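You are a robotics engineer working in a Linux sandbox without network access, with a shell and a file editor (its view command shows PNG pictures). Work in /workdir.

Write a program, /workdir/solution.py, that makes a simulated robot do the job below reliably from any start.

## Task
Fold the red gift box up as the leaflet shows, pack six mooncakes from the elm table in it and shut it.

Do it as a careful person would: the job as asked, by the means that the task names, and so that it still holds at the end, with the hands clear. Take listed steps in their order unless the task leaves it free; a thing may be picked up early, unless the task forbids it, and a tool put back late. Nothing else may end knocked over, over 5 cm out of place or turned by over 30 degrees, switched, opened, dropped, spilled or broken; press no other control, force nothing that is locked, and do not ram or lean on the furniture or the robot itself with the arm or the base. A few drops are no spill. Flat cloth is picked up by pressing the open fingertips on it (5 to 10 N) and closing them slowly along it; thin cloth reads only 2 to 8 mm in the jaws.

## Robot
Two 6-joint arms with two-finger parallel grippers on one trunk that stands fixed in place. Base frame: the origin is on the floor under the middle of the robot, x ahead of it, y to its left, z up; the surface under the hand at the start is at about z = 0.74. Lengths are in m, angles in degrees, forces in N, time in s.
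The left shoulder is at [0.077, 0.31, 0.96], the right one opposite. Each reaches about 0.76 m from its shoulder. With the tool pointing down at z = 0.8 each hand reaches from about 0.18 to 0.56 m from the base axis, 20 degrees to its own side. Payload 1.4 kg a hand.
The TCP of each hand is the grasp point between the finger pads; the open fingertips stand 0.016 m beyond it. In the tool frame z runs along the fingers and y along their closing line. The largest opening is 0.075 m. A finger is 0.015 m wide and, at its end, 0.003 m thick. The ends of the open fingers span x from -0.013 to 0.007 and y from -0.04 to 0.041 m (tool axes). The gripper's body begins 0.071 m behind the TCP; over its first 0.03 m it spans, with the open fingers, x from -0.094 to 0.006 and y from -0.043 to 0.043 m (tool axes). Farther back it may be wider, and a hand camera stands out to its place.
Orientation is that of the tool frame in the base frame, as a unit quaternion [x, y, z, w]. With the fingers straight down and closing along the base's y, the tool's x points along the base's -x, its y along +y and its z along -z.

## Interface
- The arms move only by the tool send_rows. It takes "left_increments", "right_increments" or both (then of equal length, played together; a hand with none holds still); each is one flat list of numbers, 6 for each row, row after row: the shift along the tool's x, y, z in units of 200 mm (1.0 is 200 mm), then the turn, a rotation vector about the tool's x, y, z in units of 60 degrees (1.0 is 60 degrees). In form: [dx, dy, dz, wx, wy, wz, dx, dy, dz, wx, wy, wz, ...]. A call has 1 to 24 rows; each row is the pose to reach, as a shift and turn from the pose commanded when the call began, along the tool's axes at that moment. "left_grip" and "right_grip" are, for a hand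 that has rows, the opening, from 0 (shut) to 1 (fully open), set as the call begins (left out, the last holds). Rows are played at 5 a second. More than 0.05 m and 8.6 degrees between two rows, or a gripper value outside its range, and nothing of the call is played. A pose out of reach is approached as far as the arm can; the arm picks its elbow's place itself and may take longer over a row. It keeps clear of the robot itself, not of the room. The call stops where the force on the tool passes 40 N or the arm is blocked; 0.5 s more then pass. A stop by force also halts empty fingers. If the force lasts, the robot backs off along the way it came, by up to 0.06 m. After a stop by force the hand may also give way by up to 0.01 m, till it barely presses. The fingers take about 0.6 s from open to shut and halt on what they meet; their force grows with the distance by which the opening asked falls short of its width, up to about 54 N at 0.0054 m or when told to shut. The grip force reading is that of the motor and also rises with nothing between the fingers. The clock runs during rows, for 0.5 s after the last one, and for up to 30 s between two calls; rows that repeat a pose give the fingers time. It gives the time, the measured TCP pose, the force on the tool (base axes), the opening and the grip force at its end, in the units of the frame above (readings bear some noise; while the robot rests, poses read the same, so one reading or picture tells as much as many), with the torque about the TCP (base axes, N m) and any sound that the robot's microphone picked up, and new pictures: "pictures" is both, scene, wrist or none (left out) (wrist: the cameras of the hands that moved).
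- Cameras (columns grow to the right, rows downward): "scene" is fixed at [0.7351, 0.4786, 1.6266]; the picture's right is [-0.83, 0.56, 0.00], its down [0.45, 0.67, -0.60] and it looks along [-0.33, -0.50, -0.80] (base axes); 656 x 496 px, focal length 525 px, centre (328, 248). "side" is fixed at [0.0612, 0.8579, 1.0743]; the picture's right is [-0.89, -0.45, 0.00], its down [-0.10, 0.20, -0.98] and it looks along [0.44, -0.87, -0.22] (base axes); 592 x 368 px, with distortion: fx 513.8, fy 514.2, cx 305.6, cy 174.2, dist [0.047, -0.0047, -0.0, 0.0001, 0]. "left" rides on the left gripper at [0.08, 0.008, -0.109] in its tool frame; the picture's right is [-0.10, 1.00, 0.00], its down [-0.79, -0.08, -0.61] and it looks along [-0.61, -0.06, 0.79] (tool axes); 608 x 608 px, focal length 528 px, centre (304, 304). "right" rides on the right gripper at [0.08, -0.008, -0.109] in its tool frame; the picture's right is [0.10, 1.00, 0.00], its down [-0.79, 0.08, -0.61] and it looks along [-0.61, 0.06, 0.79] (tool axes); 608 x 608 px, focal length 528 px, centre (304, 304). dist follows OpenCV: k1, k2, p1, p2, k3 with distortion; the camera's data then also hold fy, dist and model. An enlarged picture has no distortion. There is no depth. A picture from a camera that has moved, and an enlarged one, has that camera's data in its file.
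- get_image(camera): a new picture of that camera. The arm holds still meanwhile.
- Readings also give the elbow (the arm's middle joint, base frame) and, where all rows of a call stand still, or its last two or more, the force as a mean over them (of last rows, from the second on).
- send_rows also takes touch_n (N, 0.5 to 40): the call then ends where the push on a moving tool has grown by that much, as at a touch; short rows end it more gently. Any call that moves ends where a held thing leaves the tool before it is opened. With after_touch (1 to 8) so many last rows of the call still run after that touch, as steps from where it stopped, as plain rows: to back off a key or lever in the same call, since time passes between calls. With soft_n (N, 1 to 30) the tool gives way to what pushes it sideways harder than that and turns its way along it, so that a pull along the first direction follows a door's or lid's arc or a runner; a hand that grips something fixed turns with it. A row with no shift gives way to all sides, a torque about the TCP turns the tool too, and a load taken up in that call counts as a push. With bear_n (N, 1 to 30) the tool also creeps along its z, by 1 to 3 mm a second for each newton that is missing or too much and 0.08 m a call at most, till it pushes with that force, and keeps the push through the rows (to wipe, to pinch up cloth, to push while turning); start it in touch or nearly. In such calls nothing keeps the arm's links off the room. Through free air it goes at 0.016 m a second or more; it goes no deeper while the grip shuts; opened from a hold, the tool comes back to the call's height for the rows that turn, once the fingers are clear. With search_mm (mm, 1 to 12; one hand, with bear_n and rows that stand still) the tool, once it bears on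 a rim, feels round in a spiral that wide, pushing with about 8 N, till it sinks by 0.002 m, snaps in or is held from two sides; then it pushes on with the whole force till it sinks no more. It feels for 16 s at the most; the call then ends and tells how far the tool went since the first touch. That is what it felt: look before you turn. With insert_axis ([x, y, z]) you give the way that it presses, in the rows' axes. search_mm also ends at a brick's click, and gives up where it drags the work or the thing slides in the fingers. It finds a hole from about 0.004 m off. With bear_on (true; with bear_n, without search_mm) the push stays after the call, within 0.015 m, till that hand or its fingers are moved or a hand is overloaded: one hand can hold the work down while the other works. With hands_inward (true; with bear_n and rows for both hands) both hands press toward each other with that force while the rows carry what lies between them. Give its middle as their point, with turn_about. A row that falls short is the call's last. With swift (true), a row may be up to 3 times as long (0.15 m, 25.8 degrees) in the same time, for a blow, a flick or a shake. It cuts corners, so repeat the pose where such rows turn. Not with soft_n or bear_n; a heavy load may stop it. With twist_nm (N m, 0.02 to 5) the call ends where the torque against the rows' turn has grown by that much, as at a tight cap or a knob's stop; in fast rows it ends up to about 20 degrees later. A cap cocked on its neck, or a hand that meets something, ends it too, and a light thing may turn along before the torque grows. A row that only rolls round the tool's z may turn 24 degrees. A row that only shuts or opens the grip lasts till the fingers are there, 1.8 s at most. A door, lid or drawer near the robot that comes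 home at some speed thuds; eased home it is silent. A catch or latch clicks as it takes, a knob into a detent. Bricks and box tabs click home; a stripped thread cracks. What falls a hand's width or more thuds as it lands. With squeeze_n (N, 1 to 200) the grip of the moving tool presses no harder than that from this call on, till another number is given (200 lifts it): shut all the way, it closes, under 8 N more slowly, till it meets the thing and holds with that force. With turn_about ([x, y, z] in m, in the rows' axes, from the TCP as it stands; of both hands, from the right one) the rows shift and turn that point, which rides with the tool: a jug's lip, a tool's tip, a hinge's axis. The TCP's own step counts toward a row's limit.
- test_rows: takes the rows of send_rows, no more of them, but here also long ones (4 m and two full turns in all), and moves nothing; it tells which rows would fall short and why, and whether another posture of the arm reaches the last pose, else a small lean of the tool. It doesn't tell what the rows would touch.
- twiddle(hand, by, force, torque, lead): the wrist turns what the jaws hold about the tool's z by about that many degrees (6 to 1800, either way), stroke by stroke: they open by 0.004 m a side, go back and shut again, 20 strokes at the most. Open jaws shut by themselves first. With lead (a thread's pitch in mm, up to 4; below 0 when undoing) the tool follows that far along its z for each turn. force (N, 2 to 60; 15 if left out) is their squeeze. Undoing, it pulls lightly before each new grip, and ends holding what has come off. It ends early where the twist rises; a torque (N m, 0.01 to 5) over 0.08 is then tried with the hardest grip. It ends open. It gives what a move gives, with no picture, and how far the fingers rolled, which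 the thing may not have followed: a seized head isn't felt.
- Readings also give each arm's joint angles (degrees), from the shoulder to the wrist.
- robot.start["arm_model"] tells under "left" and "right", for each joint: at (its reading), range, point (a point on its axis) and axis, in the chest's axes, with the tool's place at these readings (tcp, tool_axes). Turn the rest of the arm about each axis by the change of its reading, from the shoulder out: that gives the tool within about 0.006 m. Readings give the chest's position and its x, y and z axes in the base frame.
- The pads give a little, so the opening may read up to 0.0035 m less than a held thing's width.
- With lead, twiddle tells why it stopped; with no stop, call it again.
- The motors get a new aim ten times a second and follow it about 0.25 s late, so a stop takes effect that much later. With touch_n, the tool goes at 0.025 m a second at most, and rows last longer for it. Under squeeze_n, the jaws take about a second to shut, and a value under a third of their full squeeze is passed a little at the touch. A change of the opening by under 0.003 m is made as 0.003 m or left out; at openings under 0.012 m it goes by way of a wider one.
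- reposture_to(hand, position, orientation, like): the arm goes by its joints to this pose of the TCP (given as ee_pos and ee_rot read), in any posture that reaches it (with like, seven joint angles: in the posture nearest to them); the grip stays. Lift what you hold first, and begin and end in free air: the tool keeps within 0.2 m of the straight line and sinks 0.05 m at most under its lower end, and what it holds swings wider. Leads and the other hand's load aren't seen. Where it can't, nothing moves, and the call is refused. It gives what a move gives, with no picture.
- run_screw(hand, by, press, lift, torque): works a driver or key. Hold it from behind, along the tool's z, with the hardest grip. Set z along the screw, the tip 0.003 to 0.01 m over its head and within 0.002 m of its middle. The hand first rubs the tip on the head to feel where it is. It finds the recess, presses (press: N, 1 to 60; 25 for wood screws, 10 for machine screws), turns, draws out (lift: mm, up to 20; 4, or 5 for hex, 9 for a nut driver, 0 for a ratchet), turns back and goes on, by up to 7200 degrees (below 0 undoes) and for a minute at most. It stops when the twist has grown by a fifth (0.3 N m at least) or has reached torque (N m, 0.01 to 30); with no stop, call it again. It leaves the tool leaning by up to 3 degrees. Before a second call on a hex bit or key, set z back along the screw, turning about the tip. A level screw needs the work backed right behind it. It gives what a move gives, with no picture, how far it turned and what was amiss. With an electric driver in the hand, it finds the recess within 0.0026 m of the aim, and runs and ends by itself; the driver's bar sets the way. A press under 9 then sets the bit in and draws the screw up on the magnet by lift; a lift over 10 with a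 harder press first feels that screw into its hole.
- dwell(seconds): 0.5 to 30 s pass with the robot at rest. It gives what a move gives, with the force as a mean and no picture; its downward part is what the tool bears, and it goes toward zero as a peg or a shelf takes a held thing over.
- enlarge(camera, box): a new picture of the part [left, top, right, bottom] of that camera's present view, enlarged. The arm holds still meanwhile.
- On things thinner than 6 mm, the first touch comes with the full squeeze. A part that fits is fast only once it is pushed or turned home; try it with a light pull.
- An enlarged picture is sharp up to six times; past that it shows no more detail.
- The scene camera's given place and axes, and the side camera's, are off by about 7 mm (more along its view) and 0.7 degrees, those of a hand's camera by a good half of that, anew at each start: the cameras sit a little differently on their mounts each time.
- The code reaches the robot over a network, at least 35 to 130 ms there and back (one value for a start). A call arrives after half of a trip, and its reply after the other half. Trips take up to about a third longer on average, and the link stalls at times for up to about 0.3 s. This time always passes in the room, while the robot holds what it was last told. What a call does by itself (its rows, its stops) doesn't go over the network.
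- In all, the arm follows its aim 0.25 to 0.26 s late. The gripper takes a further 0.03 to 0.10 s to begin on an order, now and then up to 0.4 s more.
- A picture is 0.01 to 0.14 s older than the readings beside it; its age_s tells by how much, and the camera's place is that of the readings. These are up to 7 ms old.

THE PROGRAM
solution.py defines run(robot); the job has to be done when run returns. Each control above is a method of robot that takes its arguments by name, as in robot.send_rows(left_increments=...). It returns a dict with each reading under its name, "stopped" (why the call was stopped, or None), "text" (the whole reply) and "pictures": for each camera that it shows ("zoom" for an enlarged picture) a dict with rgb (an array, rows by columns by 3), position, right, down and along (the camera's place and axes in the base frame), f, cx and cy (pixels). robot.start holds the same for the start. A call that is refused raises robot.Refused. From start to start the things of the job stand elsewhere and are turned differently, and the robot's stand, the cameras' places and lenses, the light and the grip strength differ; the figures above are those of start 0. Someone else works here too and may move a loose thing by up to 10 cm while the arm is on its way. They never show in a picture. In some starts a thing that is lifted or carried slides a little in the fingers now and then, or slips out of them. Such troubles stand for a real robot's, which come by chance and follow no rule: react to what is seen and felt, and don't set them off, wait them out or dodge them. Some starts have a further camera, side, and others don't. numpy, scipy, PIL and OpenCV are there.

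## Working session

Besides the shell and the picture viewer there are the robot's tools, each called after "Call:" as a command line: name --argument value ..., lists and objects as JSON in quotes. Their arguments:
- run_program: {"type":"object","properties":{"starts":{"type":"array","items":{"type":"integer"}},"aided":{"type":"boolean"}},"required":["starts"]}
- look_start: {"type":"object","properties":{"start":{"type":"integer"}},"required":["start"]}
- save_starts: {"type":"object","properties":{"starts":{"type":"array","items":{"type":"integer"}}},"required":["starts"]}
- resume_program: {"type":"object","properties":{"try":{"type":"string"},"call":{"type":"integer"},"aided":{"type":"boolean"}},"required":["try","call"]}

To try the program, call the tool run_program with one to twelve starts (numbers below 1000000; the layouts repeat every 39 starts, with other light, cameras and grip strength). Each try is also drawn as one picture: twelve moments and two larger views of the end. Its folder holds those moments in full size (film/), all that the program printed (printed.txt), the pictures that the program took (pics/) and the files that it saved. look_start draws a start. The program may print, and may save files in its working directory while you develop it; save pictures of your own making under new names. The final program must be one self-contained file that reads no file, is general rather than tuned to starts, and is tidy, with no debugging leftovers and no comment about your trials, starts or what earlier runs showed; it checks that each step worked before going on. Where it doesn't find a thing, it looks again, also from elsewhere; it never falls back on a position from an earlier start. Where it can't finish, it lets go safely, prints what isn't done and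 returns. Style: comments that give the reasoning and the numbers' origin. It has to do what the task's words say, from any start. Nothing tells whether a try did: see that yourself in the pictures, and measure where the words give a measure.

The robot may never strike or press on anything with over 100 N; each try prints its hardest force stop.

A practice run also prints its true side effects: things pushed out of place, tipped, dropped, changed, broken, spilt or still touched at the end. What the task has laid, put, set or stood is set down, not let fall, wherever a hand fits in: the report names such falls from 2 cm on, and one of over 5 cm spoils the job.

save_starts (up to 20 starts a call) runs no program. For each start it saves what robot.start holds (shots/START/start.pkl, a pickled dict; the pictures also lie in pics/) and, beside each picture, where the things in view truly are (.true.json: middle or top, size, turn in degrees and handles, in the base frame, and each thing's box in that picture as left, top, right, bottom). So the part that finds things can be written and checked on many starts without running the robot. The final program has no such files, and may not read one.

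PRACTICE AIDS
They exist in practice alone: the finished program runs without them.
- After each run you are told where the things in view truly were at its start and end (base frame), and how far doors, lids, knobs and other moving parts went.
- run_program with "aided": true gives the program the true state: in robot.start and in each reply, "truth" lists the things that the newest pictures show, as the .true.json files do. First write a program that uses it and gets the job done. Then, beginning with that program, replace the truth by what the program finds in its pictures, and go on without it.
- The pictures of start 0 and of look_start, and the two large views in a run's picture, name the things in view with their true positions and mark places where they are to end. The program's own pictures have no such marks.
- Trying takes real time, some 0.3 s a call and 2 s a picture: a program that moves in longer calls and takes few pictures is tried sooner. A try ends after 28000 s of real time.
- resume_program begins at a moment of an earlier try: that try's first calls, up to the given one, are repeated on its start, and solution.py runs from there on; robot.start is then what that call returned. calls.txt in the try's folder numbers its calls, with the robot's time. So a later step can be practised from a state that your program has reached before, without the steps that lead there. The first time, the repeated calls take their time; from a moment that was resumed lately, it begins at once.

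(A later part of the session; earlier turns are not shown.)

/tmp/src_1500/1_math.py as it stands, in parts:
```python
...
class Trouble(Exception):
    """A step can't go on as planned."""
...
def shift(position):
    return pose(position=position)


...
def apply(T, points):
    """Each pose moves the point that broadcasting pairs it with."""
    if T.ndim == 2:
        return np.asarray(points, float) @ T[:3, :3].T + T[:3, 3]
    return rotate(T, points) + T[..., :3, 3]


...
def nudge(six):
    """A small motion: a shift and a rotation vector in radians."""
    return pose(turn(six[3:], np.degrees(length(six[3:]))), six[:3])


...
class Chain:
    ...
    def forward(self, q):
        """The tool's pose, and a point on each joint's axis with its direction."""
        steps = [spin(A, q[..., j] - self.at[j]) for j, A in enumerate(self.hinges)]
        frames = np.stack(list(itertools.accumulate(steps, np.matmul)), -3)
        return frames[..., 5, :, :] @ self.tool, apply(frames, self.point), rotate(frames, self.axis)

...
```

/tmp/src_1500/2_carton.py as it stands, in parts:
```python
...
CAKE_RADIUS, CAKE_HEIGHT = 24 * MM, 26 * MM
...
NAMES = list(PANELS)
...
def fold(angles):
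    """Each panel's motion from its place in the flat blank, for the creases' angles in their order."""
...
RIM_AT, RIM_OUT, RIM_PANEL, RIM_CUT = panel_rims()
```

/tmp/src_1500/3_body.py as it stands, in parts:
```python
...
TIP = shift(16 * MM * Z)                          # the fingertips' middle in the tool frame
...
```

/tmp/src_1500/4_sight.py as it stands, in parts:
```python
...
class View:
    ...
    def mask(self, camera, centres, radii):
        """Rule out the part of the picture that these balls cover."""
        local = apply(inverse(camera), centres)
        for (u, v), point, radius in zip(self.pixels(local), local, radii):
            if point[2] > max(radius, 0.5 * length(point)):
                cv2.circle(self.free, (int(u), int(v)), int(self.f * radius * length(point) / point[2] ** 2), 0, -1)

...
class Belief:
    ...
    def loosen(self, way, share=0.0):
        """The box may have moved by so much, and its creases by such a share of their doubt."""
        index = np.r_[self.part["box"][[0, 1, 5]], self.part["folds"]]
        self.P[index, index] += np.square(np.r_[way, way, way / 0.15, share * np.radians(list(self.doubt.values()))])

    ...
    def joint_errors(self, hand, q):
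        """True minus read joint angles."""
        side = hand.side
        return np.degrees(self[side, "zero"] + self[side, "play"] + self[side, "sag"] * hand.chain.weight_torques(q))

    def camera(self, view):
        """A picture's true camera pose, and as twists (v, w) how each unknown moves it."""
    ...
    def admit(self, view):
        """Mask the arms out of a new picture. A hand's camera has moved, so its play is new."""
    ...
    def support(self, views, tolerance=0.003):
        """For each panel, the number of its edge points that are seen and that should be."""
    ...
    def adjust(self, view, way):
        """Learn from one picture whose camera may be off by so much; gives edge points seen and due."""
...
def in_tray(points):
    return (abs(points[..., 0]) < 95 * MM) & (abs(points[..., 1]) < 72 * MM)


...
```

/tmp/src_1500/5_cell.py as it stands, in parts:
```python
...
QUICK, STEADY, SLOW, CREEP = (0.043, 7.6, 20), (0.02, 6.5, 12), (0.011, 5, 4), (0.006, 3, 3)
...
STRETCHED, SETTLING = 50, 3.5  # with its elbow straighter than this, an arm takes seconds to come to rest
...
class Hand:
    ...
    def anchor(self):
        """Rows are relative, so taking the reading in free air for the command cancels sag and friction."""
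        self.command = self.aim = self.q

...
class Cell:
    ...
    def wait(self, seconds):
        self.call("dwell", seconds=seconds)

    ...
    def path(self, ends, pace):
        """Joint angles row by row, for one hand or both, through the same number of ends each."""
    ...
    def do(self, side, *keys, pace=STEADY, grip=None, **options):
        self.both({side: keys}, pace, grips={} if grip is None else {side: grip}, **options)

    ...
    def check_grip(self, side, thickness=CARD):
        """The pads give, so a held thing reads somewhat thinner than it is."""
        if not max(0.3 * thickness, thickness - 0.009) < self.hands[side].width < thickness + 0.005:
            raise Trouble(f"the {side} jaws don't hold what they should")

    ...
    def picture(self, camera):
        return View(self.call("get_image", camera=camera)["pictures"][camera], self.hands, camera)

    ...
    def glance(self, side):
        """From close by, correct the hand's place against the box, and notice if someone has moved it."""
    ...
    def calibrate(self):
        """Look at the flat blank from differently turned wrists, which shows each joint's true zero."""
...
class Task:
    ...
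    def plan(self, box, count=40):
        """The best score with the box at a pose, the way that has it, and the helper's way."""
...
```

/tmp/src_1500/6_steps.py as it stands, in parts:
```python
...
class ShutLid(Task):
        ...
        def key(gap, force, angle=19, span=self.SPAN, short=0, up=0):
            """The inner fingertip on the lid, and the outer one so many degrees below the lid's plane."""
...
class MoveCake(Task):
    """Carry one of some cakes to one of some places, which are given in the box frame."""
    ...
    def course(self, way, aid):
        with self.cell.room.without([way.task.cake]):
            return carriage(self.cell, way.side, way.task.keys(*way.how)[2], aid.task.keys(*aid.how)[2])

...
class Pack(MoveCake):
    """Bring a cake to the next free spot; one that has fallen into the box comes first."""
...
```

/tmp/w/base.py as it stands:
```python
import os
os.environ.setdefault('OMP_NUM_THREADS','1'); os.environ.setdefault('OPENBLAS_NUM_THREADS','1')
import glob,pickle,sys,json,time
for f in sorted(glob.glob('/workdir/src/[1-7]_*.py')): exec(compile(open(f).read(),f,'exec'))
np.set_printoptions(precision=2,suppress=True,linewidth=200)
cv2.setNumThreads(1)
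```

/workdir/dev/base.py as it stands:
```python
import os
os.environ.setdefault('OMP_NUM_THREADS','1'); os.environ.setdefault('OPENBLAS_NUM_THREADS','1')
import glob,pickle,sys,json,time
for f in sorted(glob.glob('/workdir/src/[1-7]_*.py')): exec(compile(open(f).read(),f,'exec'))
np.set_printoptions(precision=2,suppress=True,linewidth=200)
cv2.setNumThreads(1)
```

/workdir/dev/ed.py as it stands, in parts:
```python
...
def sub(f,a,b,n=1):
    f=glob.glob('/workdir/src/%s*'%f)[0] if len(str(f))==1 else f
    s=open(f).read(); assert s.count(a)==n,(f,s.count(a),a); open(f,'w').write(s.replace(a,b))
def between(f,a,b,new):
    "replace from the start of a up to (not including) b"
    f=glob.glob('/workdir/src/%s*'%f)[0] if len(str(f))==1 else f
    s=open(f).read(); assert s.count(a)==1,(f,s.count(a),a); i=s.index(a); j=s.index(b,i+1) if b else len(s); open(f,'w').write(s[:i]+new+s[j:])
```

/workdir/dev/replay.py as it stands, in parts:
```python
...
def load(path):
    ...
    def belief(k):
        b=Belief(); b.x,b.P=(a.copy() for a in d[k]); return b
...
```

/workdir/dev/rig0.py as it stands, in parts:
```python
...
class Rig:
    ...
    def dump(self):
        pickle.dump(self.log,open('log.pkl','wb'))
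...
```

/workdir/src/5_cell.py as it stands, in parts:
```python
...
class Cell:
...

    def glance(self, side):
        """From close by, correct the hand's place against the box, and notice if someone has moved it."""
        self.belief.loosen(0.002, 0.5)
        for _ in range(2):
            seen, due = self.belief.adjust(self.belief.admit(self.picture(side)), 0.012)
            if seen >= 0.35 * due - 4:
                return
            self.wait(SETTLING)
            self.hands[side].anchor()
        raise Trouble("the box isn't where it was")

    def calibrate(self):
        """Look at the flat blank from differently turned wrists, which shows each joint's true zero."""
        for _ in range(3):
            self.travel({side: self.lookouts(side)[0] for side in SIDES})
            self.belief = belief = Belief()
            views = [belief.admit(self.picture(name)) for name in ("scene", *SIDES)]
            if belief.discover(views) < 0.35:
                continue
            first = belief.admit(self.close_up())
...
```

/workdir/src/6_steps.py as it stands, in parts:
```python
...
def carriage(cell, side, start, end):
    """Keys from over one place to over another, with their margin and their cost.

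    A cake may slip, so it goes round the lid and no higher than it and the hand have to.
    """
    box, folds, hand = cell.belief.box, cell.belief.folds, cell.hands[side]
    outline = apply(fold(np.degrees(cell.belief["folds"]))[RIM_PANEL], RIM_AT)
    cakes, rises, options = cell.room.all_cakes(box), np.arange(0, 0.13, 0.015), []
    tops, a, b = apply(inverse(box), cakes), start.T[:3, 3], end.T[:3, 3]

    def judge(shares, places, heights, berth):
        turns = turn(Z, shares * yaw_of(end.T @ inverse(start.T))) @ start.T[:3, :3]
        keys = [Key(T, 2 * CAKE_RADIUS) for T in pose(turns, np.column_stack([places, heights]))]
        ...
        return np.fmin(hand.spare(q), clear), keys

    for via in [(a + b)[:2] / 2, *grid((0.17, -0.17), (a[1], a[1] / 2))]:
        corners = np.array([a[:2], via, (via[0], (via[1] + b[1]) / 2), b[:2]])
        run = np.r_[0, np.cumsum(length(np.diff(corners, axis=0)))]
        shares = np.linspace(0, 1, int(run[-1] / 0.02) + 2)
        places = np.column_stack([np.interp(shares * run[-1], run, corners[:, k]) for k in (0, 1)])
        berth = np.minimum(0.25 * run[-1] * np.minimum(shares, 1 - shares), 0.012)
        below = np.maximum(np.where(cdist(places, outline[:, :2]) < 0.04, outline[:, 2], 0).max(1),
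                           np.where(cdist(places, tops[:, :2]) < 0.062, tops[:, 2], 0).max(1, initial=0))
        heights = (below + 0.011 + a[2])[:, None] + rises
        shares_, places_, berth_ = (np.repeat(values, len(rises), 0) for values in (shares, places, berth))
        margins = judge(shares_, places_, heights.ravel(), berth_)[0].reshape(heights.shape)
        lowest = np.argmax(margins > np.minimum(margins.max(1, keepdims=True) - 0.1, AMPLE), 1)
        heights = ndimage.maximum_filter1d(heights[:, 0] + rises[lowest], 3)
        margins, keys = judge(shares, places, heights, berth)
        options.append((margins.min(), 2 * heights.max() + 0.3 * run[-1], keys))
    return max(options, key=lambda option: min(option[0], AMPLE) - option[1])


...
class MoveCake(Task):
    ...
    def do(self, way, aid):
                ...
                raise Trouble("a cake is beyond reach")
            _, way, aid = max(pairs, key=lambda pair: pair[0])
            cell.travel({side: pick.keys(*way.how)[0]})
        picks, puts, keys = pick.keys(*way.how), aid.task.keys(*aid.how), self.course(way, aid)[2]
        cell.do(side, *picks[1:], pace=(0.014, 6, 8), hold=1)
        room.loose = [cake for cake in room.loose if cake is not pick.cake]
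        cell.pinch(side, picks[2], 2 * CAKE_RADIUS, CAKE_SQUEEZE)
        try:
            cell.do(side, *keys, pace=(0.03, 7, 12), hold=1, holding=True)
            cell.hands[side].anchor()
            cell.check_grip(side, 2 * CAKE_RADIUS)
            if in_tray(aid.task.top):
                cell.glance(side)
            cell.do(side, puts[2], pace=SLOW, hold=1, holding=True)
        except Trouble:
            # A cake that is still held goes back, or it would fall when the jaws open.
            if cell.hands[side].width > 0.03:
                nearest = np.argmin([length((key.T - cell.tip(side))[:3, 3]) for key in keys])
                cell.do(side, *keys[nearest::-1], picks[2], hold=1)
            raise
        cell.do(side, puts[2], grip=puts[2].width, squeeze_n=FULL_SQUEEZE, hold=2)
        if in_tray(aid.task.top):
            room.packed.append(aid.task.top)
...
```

View /workdir/view/a.png

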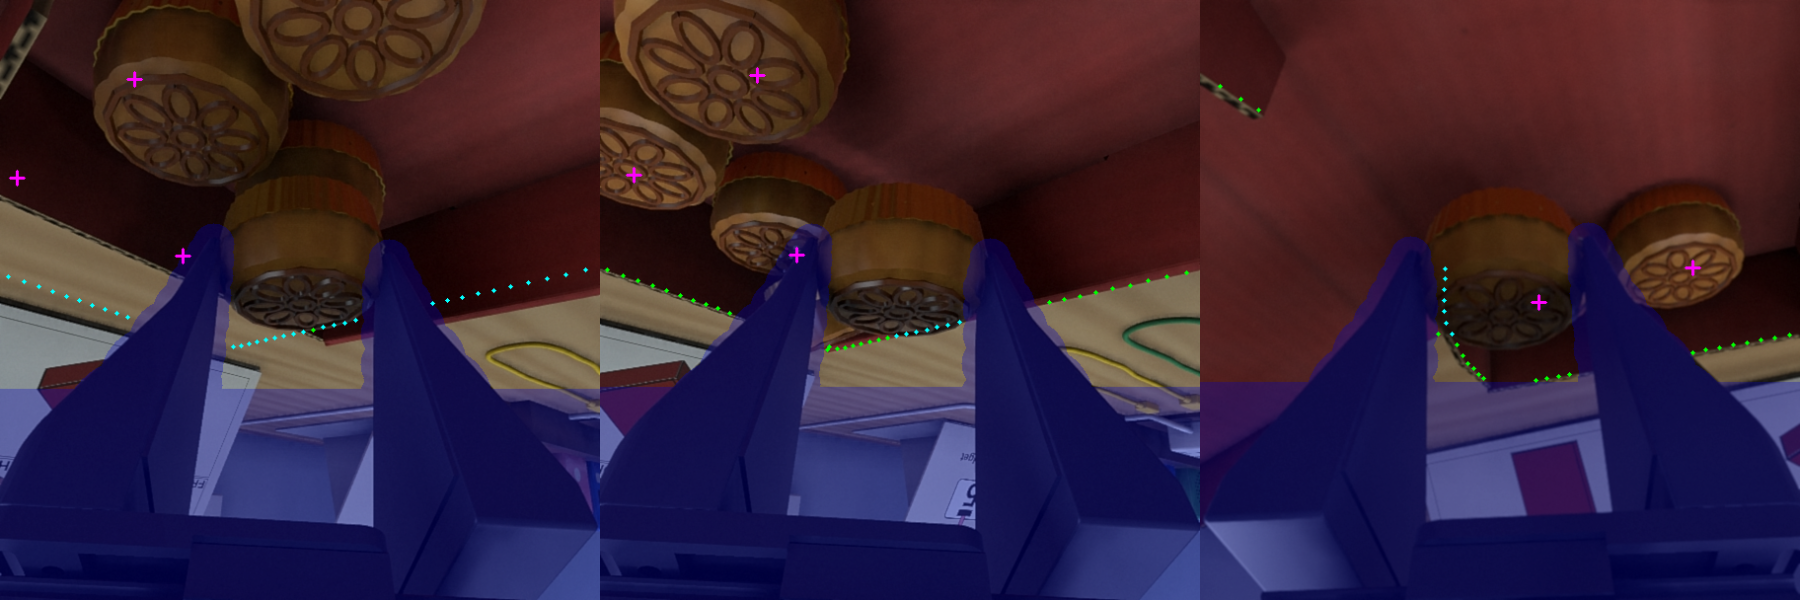

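```bash
cd /workdir; grep -n "CAKE_HEIGHT\|CAKE_RADIUS" src/2_carton.py | head; sed -n 1,60p src/2_carton.py | grep -n -i "wall\|DEPTH\|HIGH" | head; cat dev/seg.py | head -40; cat dev/cp.py
```

```text
10:CAKE_RADIUS, CAKE_HEIGHT = 24 * MM, 26 * MM
12:SPOTS = [np.array([x, y, CARD + CAKE_HEIGHT]) for x, y in MM * grid((-58, 0, 58), (34, -23))]
11:# The cakes' tops when packed: 10 mm between them, and room along the walls for the wings and the flap.
# seg.py RUN TASKREGEX nth from to : lines of a task, compact
import sys,re
def seg(run,task,nth=0,lo=0,hi=99,width=130):
    L=open('/workdir/runs/%s/calls.log'%run).read().split('\n')
    idx=[i for i,l in enumerate(L) if re.match('## +'+task+'@',l)]
    if len(idx)<=nth: return
    i=idx[nth]; out=[]; print(run[-3:],L[i][3:].split('[real')[0])
    for l in L[i+1:]:
        if re.match('## +look',l): out.append(re.sub(r' t=.*\) (fr)',r' \1',l)[3:]); break
        if l.startswith('##') or 'get_image' in l or 'enlarge' in l: continue
        l=re.sub(r'stopped in row (\d+) \((.)\w+ hand\): the (held|force|arm).*',r'STOP\1\2 \3',l)
        l=re.sub(r'\.(?=[ \]])','',l); l=re.sub(r'\[ +','[',l); l=re.sub(r' +',' ',l); l=re.sub(r'^(\d+) \d+ ',r'\1 ',l).replace('-0 ','0 ').replace('-0]','0]').replace("{'seconds': ","").replace('-0,','0,').replace('-0)','0)')
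        l=re.sub(r'([lr])\[\d+\] ',r'\1',l)
        out.append(l)
    for l in out[lo:hi]: print('  ',l[:width])
if __name__=='__main__':
    a=sys.argv; 
    for run in a[1].split(','): seg(run if '_' in run else a[1].split('_')[0]+'_start'+run,a[2],*map(int,a[3:]))
exec(open('/workdir/dev/base.py').read())
def load(run,n):
    cp=pickle.load(open(glob.glob('/workdir/runs/%s*/cp/%s.pkl'%(run,n))[0],'rb')); start=cp['start']; c=Cell.__new__(Cell)
    chest=pose(np.transpose(start["chest axes"]),start["chest position"])
    c.hands={s:Hand(s,Chain(start["arm_model"][s],chest),start) for s in SIDES}
    for s in SIDES: vars(c.hands[s]).update(cp['hands'][s])
    c.belief,c.room=Belief(),Room(); vars(c.belief).update(cp['belief']); vars(c.room).update(cp['room']); vars(c).update(cp['rest']); c.scene=View(cp['scene'],c.hands,'scene')
    return c
```

```bash
cd /workdir; cat > /tmp/gl.py <<'E'
import sys; sys.argv=sys.argv[:1]
__name__='x'
exec(open('/workdir/dev/replay.py').read())
rows=[]
for p in sorted(glob.glob('/workdir/runs/127_start*/rec/*glance.pkl')):
    d,views,b0,b1,room=load(p)
    v=views[-1]; x=b1.x.copy(),b1.P.copy(); b1.admit(v); b1.x,b1.P=x
    s,u=(n.sum() for n in b1.support([v]))
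    rows.append((p.split('/')[3][-3:],p.split('/')[-1][:4],str(d['task'])[:14],len(views),s,u))
pickle.dump(rows,open('/tmp/gl.pkl','wb'))
print(len(rows))
for r in sorted(rows,key=lambda r:r[4]/max(r[5],1))[:25]: print('%s %s %-14s n%d seen %.1f due %.1f'%r)
print('low due')
for r in sorted(rows,key=lambda r:r[5])[:30]: print('%s %s %-14s n%d seen %.1f due %.1f'%r)
E
python3 /tmp/gl.py
```

```text
388
141 0418 cake 4         n1 seen 0.8 due 31.1
137 0370 cake 1         n1 seen 10.4 due 22.2
140 0396 cake 1         n1 seen 11.7 due 22.4
143 0371 cake 2         n1 seen 17.1 due 31.7
135 0380 cake 1         n1 seen 12.8 due 23.5
136 0428 cake 2         n1 seen 17.3 due 31.8
143 0358 cake 1         n1 seen 13.7 due 24.4
141 0378 cake 1         n1 seen 14.3 due 25.1
135 0393 cake 2         n1 seen 17.9 due 31.0
138 0462 cake 1         n1 seen 15.1 due 25.7
144 0390 cake 1         n1 seen 17.3 due 29.0
141 0391 cake 2         n1 seen 21.7 due 35.1
139 0388 cake 1         n1 seen 18.2 due 28.4
142 0345 cake 1         n1 seen 16.0 due 24.5
140 0165 ('front ear',  n1 seen 33.6 due 49.6
136 0089 Carry          n1 seen 3.9 due 5.6
144 0403 cake 2         n1 seen 24.6 due 35.1
138 0442 flap           n1 seen 64.2 due 90.4
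136 0415 cake 1         n1 seen 30.2 due 41.6
136 0454 cake 4         n1 seen 27.4 due 36.4
141 0404 cake 3         n1 seen 19.6 due 26.1
142 0267 ('wing', -1)   n1 seen 73.9 due 95.8
141 0330 ('wing', 1)    n1 seen 17.5 due 22.4
141 0263 LiftLid        n1 seen 49.4 due 62.7
137 0396 cake 3         n1 seen 34.8 due 44.0
low due
136 0089 Carry          n1 seen 3.9 due 5.6
136 0218 Carry          n1 seen 6.6 due 6.8
136 0128 Carry          n1 seen 7.8 due 8.5
139 0424 cake 3         n1 seen 12.7 due 13.3
137 0298 Carry          n1 seen 18.6 due 18.9
142 0371 cake 3         n1 seen 18.8 due 19.7
142 0297 ('wing', 1)    n1 seen 18.2 due 21.3
136 0268 Carry          n1 seen 21.5 due 22.0
138 0080 ('back ear', 1 n1 seen 20.6 due 22.2
137 0370 cake 1         n1 seen 10.4 due 22.2
140 0396 cake 1         n1 seen 11.7 due 22.4
141 0330 ('wing', 1)    n1 seen 17.5 due 22.4
137 0147 ('front ear',  n1 seen 21.9 due 22.5
139 0094 ('back ear', 1 n1 seen 19.3 due 22.8
143 0384 cake 3         n1 seen 21.9 due 22.9
135 0380 cake 1         n1 seen 12.8 due 23.5
136 0367 ('wing', 1)    n1 seen 23.4 due 24.1
137 0410 cake 4         n1 seen 23.7 due 24.3
142 0323 flap           n1 seen 23.7 due 24.3
143 0358 cake 1         n1 seen 13.7 due 24.4
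142 0345 cake 1         n1 seen 16.0 due 24.5
138 0489 cake 3         n1 seen 23.7 due 24.6
142 0080 ('back ear', 1 n1 seen 24.2 due 24.6
142 0154 CreaseRim      n1 seen 23.9 due 24.6
141 0359 flap           n1 seen 21.0 due 24.8
141 0378 cake 1         n1 seen 14.3 due 25.1
140 0423 cake 3         n1 seen 24.1 due 25.2
143 0309 ('wing', 1)    n1 seen 21.0 due 25.3
136 0342 Carry          n1 seen 24.1 due 25.4
141 0088 Carry          n1 seen 23.7 due 25.5
```

```bash
cd /workdir; for f in runs/{100,103,107,127}_start*/out.txt; do awk -v f=$(basename $(dirname $f)) '/^[A-Za-z0-9]+@[0-9]+ /{t=$1" "$2" "$3} /TROUBLE/{ if (t ~ /^(c[0-9]|MoveCake)/) print f,t,substr($0,1,110)}' $f; done; echo; grep -c "^c[0-9]@\|^MoveCake@" runs/{100,103,107,127}_start*/out.txt | awk -F: '{s+=$2} END{print s}'; for s in 137 139 144; do t=$(awk '/^[A-Za-z0-9]+@[0-9]+ /{t=$1} /TROUBLE/{print t; exit}' runs/127_start$s/out.txt); echo $s $t; done
```

```text
100_start64 c1@402 1.02 left   TROUBLE@406 the left jaws don't hold what they should in ['do:2486', 'pinch:1239', 'check_grip:1244']
100_start76 c1@332 1.02 left   TROUBLE@336 the left jaws don't hold what they should in ['do:2486', 'pinch:1239', 'check_grip:1244']
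100_start92 c3@456 1.04 left   TROUBLE@462 what was held has left the jaws in ['do:2488', 'do:1231', 'both:1228']
103_start122 c4@443 1.02 right   TROUBLE@445 a cake isn't where it was in ['do:2490']
103_start124 c5@453 0.76 right   TROUBLE@457 the right jaws don't hold what they should in ['do:2495', 'pinch:1240', 'check_grip:1245']
103_start124 c5@466 0.66 right   TROUBLE@469 stopped in row 9 (right hand): the arm was blocked; the commanded pose is now the measured one i
103_start124 c6@489 0.58 right   TROUBLE@492 stopped in row 9 (right hand): the arm was blocked; the commanded pose is now the measured one i
103_start64 c4@565 1.02 right   TROUBLE@569 the right jaws don't hold what they should in ['do:2495', 'pinch:1240', 'check_grip:1245']
107_start129 c6@467 0.02 right   TROUBLE@472 the right jaws don't hold what they should in ['do:2508', 'pinch:1242', 'check_grip:1247']
107_start129 c6@478 -0.03 right   TROUBLE@482 the right jaws don't hold what they should in ['do:2508', 'pinch:1242', 'check_grip:1247']
107_start130 c6@426 0.76 right   TROUBLE@431 what was held has left the jaws in ['do:2510', 'do:1234', 'both:1231']
107_start132 c1@358 1.02 left   TROUBLE@362 the left jaws don't hold what they should in ['do:2508', 'pinch:1242', 'check_grip:1247']
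127_start136 c6@474 0.73 right   TROUBLE@481 what was held has left the jaws in ['do:2530', 'do:1241', 'both:1238']
127_start137 c1@354 1.02 left   TROUBLE@358 the left jaws don't hold what they should in ['do:2528', 'pinch:1249', 'check_grip:1254']
127_start139 c3@408 1.03 left   TROUBLE@412 the left jaws don't hold what they should in ['do:2528', 'pinch:1249', 'check_grip:1254']
127_start144 c5@438 0.74 right   TROUBLE@442 the right jaws don't hold what they should in ['do:2528', 'pinch:1249', 'check_grip:1254']

264
137 c1@354
139 c3@408
144 c5@438
```

```bash
cd /workdir; python3 dev/seg.py 127_start137 c1 0 0 8 160; python3 dev/seg.py 127_start139 c3 0 0 8 160; python3 dev/seg.py 127_start144 c5 0 0 8 160; python3 dev/seg.py 100_start92 c3 0 0 8 160; python3 dev/seg.py 107_start130 c6 0 0 8 160; for s in 137 139 144; do grep -A4 "TROUBLE" runs/127_start$s/out.txt | grep "^c" | cut -c1-100; done; grep -h "^4[01][0-9] \|^35[5-8] " runs/127_start137/calls.log | head -5 | cut -c1-250
```

```text
137 c1@354 1.02 left (18, 240) (18, 150) [472. 258.]->[475.  21.] 
   355 l[-8 -182 98] w68.0 F[-3 -1 0] g0 B(-2,0,0) 
   357 l[-21 -200 11] w68.0 F[-2 1 0] g0 B(-2,0,0) 
   358 l[-19 -200 9] w0.0 F[0 0 0] g29 B(-2,0,0) 
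   359 l[-18 -200 8] w24.0 F[-1 -1 0] g0 B(-2,0,0) 
   360 l[-7 -184 61] w24.0 F[-1 0 -1] g0 B(-2,0,0) 
   361 l[124 -169 243] w74.7 F[0 1 0] g0 B(-2,0,0) 
     look@364 fr89 ri82 in97 ba32 li15 fl70 sN89 sF89 feN90 feF90 beN87 beF85 wN88 wF89 | err(2,-0,-0.2)  STALE? ba=13 VISION FAIL cakes 6+0
139 c3@408 1.03 left (18, 90) (18, 165) [359. 232.]->[417.  28.] 
   409 l[90 -179 95] w68.0 F[0 0 0] g0 B(-9,-4,-1) 
   411 l[90 -164 10] w68.0 F[-1 -1 1] g0 B(-9,-4,-1) 
   412 l[92 -164 7] w0.0 F[1 0 0] g10 B(-9,-4,-1) 
   413 l[90 -165 7] w24.0 F[0 0 -1] g0 B(-9,-4,-1) 
   414 l[91 -183 61] w24.0 F[0 1 0] g0 B(-9,-4,-1) 
   415 l[187 -163 241] w75.0 F[-1 1 1] g0 B(-9,-4,-1) 
     look@418 fr89 ri81 in98 ba12 li18 fl70 sN89 sF89 feN90 feF90 beN86 beF85 wN88 wF90 | err(9,4,0.6)   cakes 4+2
144 c5@438 0.74 right (18, 105) (18, 225) [ 378. -376.]->[358.  37.] 
   439 r[-16 419 95] w68.0 F[1 0 0] g0 B(2,-4,1) 
   441 r[-29 447 10] w68.0 F[0 0 0] g0 B(2,-4,1) 
   442 r[-28 447 9] w0.0 F[1 0 0] g30 B(2,-4,1) 
   443 r[-29 446 9] w24.1 F[0 -1 0] g0 B(2,-4,1) 
   444 r[-22 430 64] w24.1 F[0 0 -1] g0 B(2,-4,1) 
   445 r[107 332 241] w74.8 F[1 0 0] g0 B(2,-4,1) 
     look@448 fr89 ri83 in96 ba12 li16 fl70 sN89 sF89 feN90 feF90 beN87 beF87 wN88 wF89 | err(-2,4,-0.8)   cakes 2+4
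t92 c3@456 1.04 left (18, 270) (18, 195) [394. 281.]->[414.  26.] 
   457 l[60 -199 98] w68.0 F[0 0 0] B(-13,-1,0) 
   459 l[60 -215 10] w68.0 F[1 0 0] B(-13,-1,0) 
   460 l[61 -215 9] w44.1 F[-1 0 1] B(-13,-1,0) 
   461 l[39 -134 42] w32.5 F[-2 0 0] B(-13,-1,0) STOP7l held
   462 l[57 -212 14] w0.0 F[0 -1 1] B(-13,-1,0) 
   463 l[59 -212 13] w24.0 F[0 -1 -1] B(-13,-1,0) 
   464 l[61 -193 69] w24.0 F[0 0 -2] B(-13,-1,0) 
   465 l[186 -163 243] w75.0 F[-1 0 0] B(-13,-1,0) 
130 c6@426 0.76 right (18, 150) (18, 225) [ 424. -309.]->[368.  91.] 
   427 r[-43 356 97] w67.6 F[0 1 0] B(-11,-6,0) 
   429 r[-62 357 11] w67.6 F[0 -1 1] B(-11,-6,0) 
   430 r[-60 358 9] w46.3 F[0 1 0] B(-11,-6,0) 
   431 r[-170 294 38] w26.8 F[0 1 0] B(-11,-6,0) STOP11r held
   432 r[-171 295 38] w34.8 F[0 0 0] B(-11,-6,0) 
   433 r[-153 292 92] w34.8 F[-3 -1 -1] B(-11,-6,0) 
   434 r[111 329 243] w74.9 F[0 -1 1] B(-11,-6,0) 
     look@437 fr89 ri81 in98 ba12 li19 fl70 sN88 sF88 feN90 feF90 beN87 beF87 wN89 wF89 | err(11,6,0.2)   cakes 1+5
c1@364 0.77 left (18, 180) (18, 150) [566. 239.]->[475.  21.] [real 949 cpu 42]
c2@377 0.79 left (8, 180) (8, 60) [394. 250.]->[483.  77.] [real 971 cpu 45]
c3@418 1.05 left (18, 255) (18, 180) [436. 239.]->[417.  28.] [real 1086 cpu 55]
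c4@431 1.02 right (18, 180) (18, 225) [ 592. -333.]->[425.  84.] [real 1111 cpu 57]
c5@448 0.74 right (18, 135) (18, 210) [ 386. -302.]->[358.  37.] [real 1114 cpu 59]
355 697 l[17] [  -8. -182.   98.] w68.0 F[-3. -1.  0.] g0 B(-2,0,0)   
356 697 get_image {'camera': 'left'} 
357 699 l[9] [ -21. -200.   11.] w68.0 F[-2.  1. -0.] g0 B(-2,0,0)   
358 706 l[9] [ -19. -200.    9.] w0.0 F[ 0.  0. -0.] g29 B(-2,0,0)   
400 784 l[13] [ 125. -171.  240.] w75.0 F[ 1. -0.  0.] g0 B(-3,-0,-0)   
```

```bash
cd /workdir; cat > /tmp/c1.py <<'E'
exec(open('/workdir/dev/cp.py').read())
np.set_printoptions(linewidth=200,suppress=True)
for run,n in (('127_start141',411),('127_start141',437),('127_start136',474)):
    try: c=load(run,n)
    except IndexError: print(run,n,sorted(os.listdir('/workdir/runs/%s/cp'%run))); continue
    t=Pack(c); s,w,a=t.plan(c.belief.box); print(run,n,s,w.side,w.how,a.how,'edge',c.room.edge)
    m,cost,keys=t.course(w,a); print(m,cost); print(np.round([k.T[:3,3]*1000 for k in keys]).astype(int).T)
    o=apply(fold(np.degrees(c.belief["folds"]))[RIM_PANEL], RIM_AT); print({str(NAMES[p]):int(o[RIM_PANEL==p,2].max()*1000) for p in set(RIM_PANEL)})
E
python3 /tmp/c1.py
```

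```text
127_start141 411 0.6864261801044147 right (30, 180) (30, 225) edge 0.3260000000000002
0.6864261801044147 0.29205782779586564
[[-264 -254 -244 -234 -224 -213 -203 -193 -183 -173 -163 -152 -142 -133 -133 -133 -133 -133 -133 -124 -109  -94  -79  -63  -48  -33  -18   -2]
 [ 418  401  383  366  349  332  315  297  280  263  246  229  211  194  174  154  134  114   94   78   65   52   39   26   13    1  -12  -25]
 [  20   20   20   20   20   20   20   20   20   35   50   65   65   65   65   65   65   60   63   63   63   63   63   63   63   49   49   49]]
{'floor': 1, 'front': 42, 'rim': 43, 'inner': 43, 'back': 11, 'lid': 63, 'flap': 96, "('side', 1)": 42, "('side', -1)": 42, "('front ear', 1)": 41, "('front ear', -1)": 41, "('back ear', 1)": 41, "('back ear', -1)": 41, "('wing', 1)": 85, "('wing', -1)": 85}
127_start141 437 ['113.pkl', '124.pkl', '140.pkl', '156.pkl', '173.pkl', '20.pkl', '204.pkl', '215.pkl', '261.pkl', '284.pkl', '29.pkl', '295.pkl', '313.pkl', '324.pkl', '343.pkl', '354.pkl', '372.pkl', '385.pkl', '398.pkl', '411.pkl', '425.pkl', '451.pkl', '477.pkl', '493.pkl', '509.pkl', '525.pkl', '541.pkl', '557.pkl', '57.pkl', '573.pkl', '589.pkl', '70.pkl', '86.pkl', '97.pkl']
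127_start136 474 0.7317327490466545 right (18, 135) (18, 225) edge 0.2180000000000001
1.2718673650466463 0.35323325827144425
[[  8  10  13  15  18  20  23  25  28  30  32  32  32  32  32  33  38  42  47  52  57]
 [366 347 327 307 288 268 249 229 209 190 170 150 131 111  91  72  52  33  14  -5 -24]
 [ 20  20  35  80 117 117 117 117 117 117  80  65  60  60  61  61  61  61  53  49  49]]
{'floor': 1, 'front': 42, 'rim': 43, 'inner': 43, 'back': 9, 'lid': 64, 'flap': 97, "('side', 1)": 42, "('side', -1)": 42, "('front ear', 1)": 41, "('front ear', -1)": 41, "('back ear', 1)": 41, "('back ear', -1)": 41, "('wing', 1)": 86, "('wing', -1)": 86}
```

```bash
cd /workdir; grep -n "^GOOD\|AMPLE" src/*.py | head -4; sed -n 19,50p src/4_sight.py; cat > /tmp/gl2.py <<'E'
import sys; sys.argv=sys.argv[:1]
__name__='x'
exec(open('/workdir/dev/replay.py').read())
rows=[]; rng=np.random.default_rng(0)
for p in sorted(glob.glob('/workdir/runs/127_start*/rec/*glance.pkl')):
    d=pickle.load(open(p,'rb'))
    if not str(d['task']).startswith('cake'): continue
    d,views,b0,b1,room=load(p); v=views[-1]; out=[]
    b0.loosen(0.002,0.5); b0.admit(v); h=v.hand
    tip=(nudge(b0[h.side,'base'])@h.chain.forward(h.q+b0.joint_errors(h,h.q))[0]@TIP)[:3,3]
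    v.mask(b0.camera(v)[0],tip[None],np.array([0.03]))
    for k in range(5):
        b=copy.deepcopy(b0)
        if k: 
            a=rng.uniform(0,6.3); r=rng.uniform(0.03,0.1); b.box=shift([r*np.cos(a),r*np.sin(a),0])@b.box
        out+=b.adjust(v,0.012)
    print(p.split('/')[3][-3:],p.split('/')[-1][:4],d['task'],' '.join('%3.0f/%-3.0f'%(out[2*k],out[2*k+1]) for k in range(5)))
E
python3 /tmp/gl2.py
```

```text
src/6_steps.py:767:GOOD, AMPLE = 0.45, 0.65  # a plan that scores less is a reason for a move; one that scores more can't gain by it
src/6_steps.py:807:        if AMPLE - cost <= to_beat or tests >= 90:
src/6_steps.py:811:            score = min(task.plan(goal, 16)[0], AMPLE)
src/6_steps.py:904:        lowest = np.argmax(margins > np.minimum(margins.max(1, keepdims=True) - 0.1, AMPLE), 1)
class View:
    """A picture with its pinhole model. Camera poses have x to the right, y down and z along."""

    def __init__(self, picture, hands, name):
        self.rgb, self.f = picture["rgb"], picture["f"]
        self.hands = [copy.copy(hand) for hand in hands.values()]
        self.hand = next((hand for hand in self.hands if hand.side == name), None)
        # Pixel centres lie at whole numbers in the array, at halves in the camera's data.
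        self.centre = np.array([picture["cx"], picture["cy"]]) - 0.5
        self.size = np.array(self.rgb.shape[1::-1])
        axes = np.column_stack([picture[key] for key in ("right", "down", "along")])
        self.given = pose(Rotation.from_matrix(axes).as_matrix(), picture["position"])
        self.mount = inverse(self.hand.read) @ self.given if self.hand else None
        r, g, b = np.log(cv2.GaussianBlur(self.rgb.astype(np.float32), (0, 0), 0.8) + 6).transpose(2, 0, 1)
        self.red, self.warm, self.bright = r + b - 2 * g, r - b, r
        self.free = np.ones(self.red.shape, np.uint8)

    def pixels(self, local):
        return self.f * local[..., :2] / np.maximum(local[..., 2:], 1e-3) + self.centre

    def project(self, camera, points):
        return self.pixels(apply(inverse(camera), points))

    def mask(self, camera, centres, radii):
        """Rule out the part of the picture that these balls cover."""
        local = apply(inverse(camera), centres)
        for (u, v), point, radius in zip(self.pixels(local), local, radii):
            if point[2] > max(radius, 0.5 * length(point)):
                cv2.circle(self.free, (int(u), int(v)), int(self.f * radius * length(point) / point[2] ** 2), 0, -1)

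    def edge_distances(self):
135 0380 cake 1  13/13    0/31    0/13    0/56    0/21 
135 0393 cake 2  16/17    0/16    0/28    3/28    1/26 
135 0406 cake 3  38/39    0/58    0/10    0/10    0/29 
135 0420 cake 4  23/24    0/20    0/32    0/22    6/17 
135 0434 cake 5  77/80    2/71   11/34    9/44    2/29 
135 0460 cake 6  64/69    0/19    0/19    3/50   46/102
136 0415 cake 1  30/31    0/13    3/38    1/16    4/32 
136 0428 cake 2  15/17    0/13    8/18    0/8     0/24 
136 0441 cake 3  18/19    0/14    8/22    0/14    0/21 
136 0454 cake 4  26/26    2/28   13/25    0/21    0/44 
136 0467 cake 5  68/72   26/51    0/27    0/27   15/33 
137 0370 cake 1  11/11    0/18    0/40    0/27    0/42 
137 0383 cake 2  62/72    0/30    0/35   31/51    1/20 
137 0396 cake 3  29/30    3/8     0/26    8/51    0/26 
137 0410 cake 4  24/24    5/17    0/16   18/38    0/26 
137 0424 cake 5  51/52    1/20    0/85   18/44   33/89 
137 0438 cake 6  62/66   23/56    0/15    2/22    0/38 
138 0462 cake 1  14/14    0/33    0/19    0/29    0/14 
138 0476 cake 2  68/74    0/41    0/19    0/38   33/52 
138 0489 cake 3  24/25    5/53    0/12    3/24    0/16 
138 0503 cake 4  25/26    2/49   10/22    7/25    0/42 
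138 0516 cake 5  76/79    1/52    0/29    0/63    1/40 
138 0530 cake 6  53/55    8/27    6/31    3/31    0/42 
139 0388 cake 1  17/18    9/32    0/28    0/37    9/23 
139 0401 cake 2  76/81   36/60   36/55   31/51   36/55 
139 0424 cake 3  13/13    0/9     0/42    2/33    4/27 
139 0438 cake 4  22/23    3/20    9/37    0/65    0/39 
139 0452 cake 5  95/99    1/33    0/39    1/49   44/91 
139 0466 cake 6  64/67    7/28   11/22    7/29   10/30 
140 0396 cake 1  12/12    0/23    0/15    5/23    0/13 
140 0410 cake 2  73/78   26/56    0/50    0/41   26/50 
140 0423 cake 3  24/25    0/58    2/24    0/52    2/29 
140 0437 cake 4  24/24   14/38    1/28    0/26    0/30 
140 0451 cake 5  73/75    3/30    0/40   12/54    9/38 
140 0466 cake 6  56/59   22/50    0/48    3/25    4/37 
141 0378 cake 1  13/14    0/20    0/21    0/52    0/27 
141 0391 cake 2  19/20    0/13    1/10    0/12    0/26 
141 0404 cake 3  17/17    1/41    0/33    1/77    2/55 
141 0418 cake 4   9/21    0/19    0/18    6/54   20/47 
141 0444 cake 4  21/22    5/21    0/19    8/19    0/52 
141 0470 cake 5  95/101   0/29    1/49   46/70   23/78 
142 0345 cake 1  13/14    0/30    0/15    0/31    5/15 
142 0358 cake 2  63/76    0/47   37/46    0/29   22/53 
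142 0371 cake 3  19/20    0/38    0/9     0/27    0/31 
142 0384 cake 4  22/23    0/20    0/27    4/20    0/33 
142 0398 cake 5  69/72    0/44   16/29   34/93    1/26 
142 0412 cake 6  52/53    7/28   11/24   24/74    0/21 
143 0358 cake 1  13/13    0/12    0/35    0/13    0/10 
143 0371 cake 2  16/18    0/58    0/10    0/55    0/58 
143 0384 cake 3  22/23    0/22    0/24    0/25    0/22 
143 0398 cake 4  28/28    0/25   30/31    4/23    0/28 
143 0412 cake 5  68/71   19/70    2/37    2/43    2/30 
143 0438 cake 6  55/57   10/32    0/24    0/21   20/33 
144 0390 cake 1  18/19    0/37    0/35    0/19    0/41 
144 0403 cake 2  25/25   11/24   11/26   12/24    2/52 
144 0417 cake 3  27/28    6/37    9/63    0/34    6/33 
144 0431 cake 4  21/21    6/21    4/22    0/17    0/19 
144 0454 cake 5  67/72    0/45   19/67   22/69   22/52 
144 0480 cake 6  56/60    0/25   30/62    0/24   41/80 
```

```bash
cd /workdir; ls -d runs/*/rec | wc -l; sed -i 's#runs/127_start\*/rec#runs/1[012][0-6789]_start*/rec#; s#p.split(./.)\[3\]\[-3:\]#p.split("/")[3]#' /tmp/gl.py; sed -i 's#    d,views,b0,b1,room=load(p)#    if "/127_" in p or str(pickle.load(open(p,"rb"))["task"]).startswith("cake"): continue\n    try: d,views,b0,b1,room=load(p); b1.camera(views[-1])\n    except Exception as e: continue#' /tmp/gl.py; timeout 550 python3 /tmp/gl.py | head -27; df -h /workdir | tail -1
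```

```text
125
1169
100_start64 0098 ('side', -1)   n1 seen 0.0 due 34.5
100_start68 0541 ShutLid        n1 seen 0.0 due 45.2
107_start127 0553 ShutLid        n2 seen 0.2 due 48.0
107_start127 0584 ShutLid        n1 seen 0.4 due 42.5
107_start127 0612 ShutLid        n1 seen 0.6 due 48.8
103_start117 0502 ShutLid        n1 seen 0.9 due 38.9
107_start132 0490 ShutLid        n2 seen 1.4 due 48.7
100_start64 0087 ('side', -1)   n1 seen 2.0 due 66.8
103_start117 0528 ShutLid        n1 seen 1.9 due 39.7
103_start117 0558 ShutLid        n2 seen 4.1 due 38.3
107_start130 0491 ShutLid        n2 seen 5.1 due 47.2
107_start132 0509 ShutLid        n1 seen 5.7 due 49.0
100_start64 0108 ('side', -1)   n1 seen 5.9 due 44.9
107_start130 0513 ShutLid        n2 seen 6.2 due 44.3
103_start123 0118 ('side', -1)   n2 seen 3.5 due 24.0
100_start68 0516 ShutLid        n1 seen 12.4 due 52.7
107_start130 0532 ShutLid        n1 seen 18.3 due 62.5
103_start117 0453 ShutLid        n1 seen 13.5 due 42.6
103_start122 0517 ShutLid        n1 seen 14.1 due 42.4
100_start65 0317 RollFront      n1 seen 36.4 due 62.0
103_start64 0291 RollFront      n1 seen 55.8 due 93.9
107_start131 0501 ShutLid        n1 seen 33.0 due 54.3
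107_start131 0626 ShutLid        n1 seen 32.8 due 53.3
107_start126 0536 ShutLid        n1 seen 33.4 due 54.1
107_start131 0551 ShutLid        n1 seen 34.1 due 55.3
low due
/dev/vda        252G   17G   65G  21% /
```

```bash
cd /workdir; cat > /tmp/e.py <<'E'
import sys; sys.path.insert(0,'/workdir/dev')
from ed import *
between(5,'    def glance(self, side):','    def calibrate(self):','''    def glance(self, side, load=0.0):
        """From close by, correct the hand's place against the box, and notice if someone has moved it.

        A load (given by its radius) hides some edges. It is carried over the tray's walls, which stand
        firm, so then most of the other edges have to fit; loose panels may stand some degrees off.
        """
        belief = self.belief
        belief.loosen(0.002, 0.5)
        for _ in range(2):
            view = belief.admit(self.picture(side))
            if load:
                view.mask(belief.camera(view)[0], (belief.box @ self.tip(side))[None, :3, 3], [load + 0.006])
            seen, due = belief.adjust(view, 0.012)
            if seen >= (0.7 * due if load else 0.35 * due - 4):
                return
            self.wait(SETTLING)
            self.hands[side].anchor()
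        raise Trouble("the box isn't where it was")

''')
sub(6,'''    A cake may slip, so it goes round the lid and no higher than it and the hand have to.
''','''    A cake may slip, so it goes no higher than it and the hand have to, and what costs most is each
    stretch from which it would fall far: so it goes round the lid, and it stays over the table.
''',1)
sub(6,'''        below = np.maximum(np.where(cdist(places, outline[:, :2]) < 0.04, outline[:, 2], 0).max(1),
                           np.where(cdist(places, tops[:, :2]) < 0.062, tops[:, 2], 0).max(1, initial=0))
        heights = (below + 0.011 + a[2])[:, None] + rises
''','''        # An arm that has just lifted hangs about 0.01 low; only at the walls has that been made up for.
        below = np.maximum(np.where(cdist(places, outline[:, :2]) < 0.04, outline[:, 2], 0).max(1),
                           np.where(cdist(places, tops[:, :2]) < 0.062, tops[:, 2], 0).max(1, initial=0) + 0.01)
        heights = (below + 0.008 + a[2])[:, None] + rises
''',1)
sub(6,'''        options.append((margins.min(), 2 * heights.max() + 0.3 * run[-1], keys))
''','''        off_table = apply(box, np.column_stack([places, heights]))[:, 0] < cell.room.edge + 0.01
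        risk = np.clip((heights - a[2] - 0.035) / 0.03, off_table, 1).mean()
        options.append((margins.min(), run[-1] * (0.3 + 2 * risk), keys))
''',1)
sub(6,'''            cell.do(side, *keys, pace=(0.03, 7, 12), hold=1, holding=True)
            cell.hands[side].anchor()
            cell.check_grip(side, 2 * CAKE_RADIUS)
            if in_tray(aid.task.top):
                cell.glance(side)
            cell.do(side, puts[2], pace=SLOW, hold=1, holding=True)
''','''            # A halt before the highest stretch shows the sag, and the rows that follow make up for it.
            heights = np.array([key.T[2, 3] for key in keys])
            halt = np.argmax(heights > heights.max() - 0.004)
            for stretch in (keys[:halt + 1], keys[halt:]):
                cell.do(side, *stretch, pace=(0.03, 7, 12), hold=1, holding=True)
                cell.hands[side].anchor()
            cell.check_grip(side, 2 * CAKE_RADIUS)
            if in_tray(aid.task.top):
                cell.glance(side, CAKE_RADIUS)
            cell.do(side, puts[2], pace=SLOW, hold=1, holding=True)
            if (cell.tip(side) - puts[2].T)[2, 3] > 0.016:
                raise Trouble("something is under the cake")
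''',1)
E
python3 /tmp/e.py; python3 /tmp/c1.py; cat dev/ed.py; for s in 135 136 137 138 139 140 141 142 143 144; do grep -B1 "w54\.[0-9]" runs/127_start$s/calls.log | grep -v "w54\.\|^--" | grep -o "[lr]\[[0-9]*\] \[[^]]*\] w4[0-9]" | awk '{print $(NF-1)}' | tr -d '].' | tr '\n' ' '; done
```

```text
127_start141 411 0.6498907010213635 right (30, 180) (30, 225) edge 0.3260000000000002
0.6498907010213635 0.5757037093324207
[[-264 -256 -248 -240 -232 -224 -216 -208 -200 -191 -183 -175 -170 -170 -170 -170 -170 -170 -164 -147 -131 -115  -99  -83  -67  -51  -35  -18   -2]
 [ 418  400  382  364  346  328  310  292  274  256  238  221  202  182  163  143  123  104   87   76   65   54   42   31   20    9   -3  -14  -25]
 [  27   27   27   27   27   27   27   27   27   42   72   72   72   72   72   72   57   27   27   60   60   60   60   60   60   60   56   56   56]]
{'floor': 1, 'front': 42, 'rim': 43, 'inner': 43, 'back': 11, 'lid': 63, 'flap': 96, "('side', 1)": 42, "('side', -1)": 42, "('front ear', 1)": 41, "('front ear', -1)": 41, "('back ear', 1)": 41, "('back ear', -1)": 41, "('wing', 1)": 85, "('wing', -1)": 85}
127_start141 437 ['113.pkl', '124.pkl', '140.pkl', '156.pkl', '173.pkl', '20.pkl', '204.pkl', '215.pkl', '261.pkl', '284.pkl', '29.pkl', '295.pkl', '313.pkl', '324.pkl', '343.pkl', '354.pkl', '372.pkl', '385.pkl', '398.pkl', '411.pkl', '425.pkl', '451.pkl', '477.pkl', '493.pkl', '509.pkl', '525.pkl', '541.pkl', '557.pkl', '57.pkl', '573.pkl', '589.pkl', '70.pkl', '86.pkl', '97.pkl']
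127_start136 474 0.7317327490466545 right (18, 135) (18, 225) edge 0.2180000000000001
1.0152566234270735 0.5431279642345193
[[   8  -12  -32  -51  -71  -91 -111 -130 -150 -170 -170 -170 -170 -170 -170 -170 -170 -170 -170 -168 -153 -138 -123 -108  -93  -78  -63  -48  -33  -18   -3   12   27   42   57]
 [ 366  366  366  366  366  366  366  366  366  366  346  327  307  287  267  248  228  208  188  169  156  143  131  118  105   92   79   66   53   40   27   14    2  -11  -24]
 [  27   27   27   27   27   27   27   27   27   27   27   27   42   42   42   42   42   42   27   27   27   79   79   79   79   75   59   59   58   57   56   56   56   56   56]]
{'floor': 1, 'front': 42, 'rim': 43, 'inner': 43, 'back': 9, 'lid': 64, 'flap': 97, "('side', 1)": 42, "('side', -1)": 42, "('front ear', 1)": 41, "('front ear', -1)": 41, "('back ear', 1)": 41, "('back ear', -1)": 41, "('wing', 1)": 86, "('wing', -1)": 86}
import glob
def sub(f,a,b,n=1):
    f=glob.glob('/workdir/src/%s*'%f)[0] if len(str(f))==1 else f
    s=open(f).read(); assert s.count(a)==n,(f,s.count(a),a); open(f,'w').write(s.replace(a,b))
def between(f,a,b,new):
    "replace from the start of a up to (not including) b"
    f=glob.glob('/workdir/src/%s*'%f)[0] if len(str(f))==1 else f
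    s=open(f).read(); assert s.count(a)==1,(f,s.count(a),a); i=s.index(a); j=s.index(b,i+1) if b else len(s); open(f,'w').write(s[:i]+new+s[j:])
12 18 12 15 13 14 11 12 14 18 12 16 13 14 18 14 11 12 12 14 13 15 14 13 13 17 15 14 17 13 40 15 19 13 14 14 18 12 14 15 17 13 13 11 14 10 12 
```

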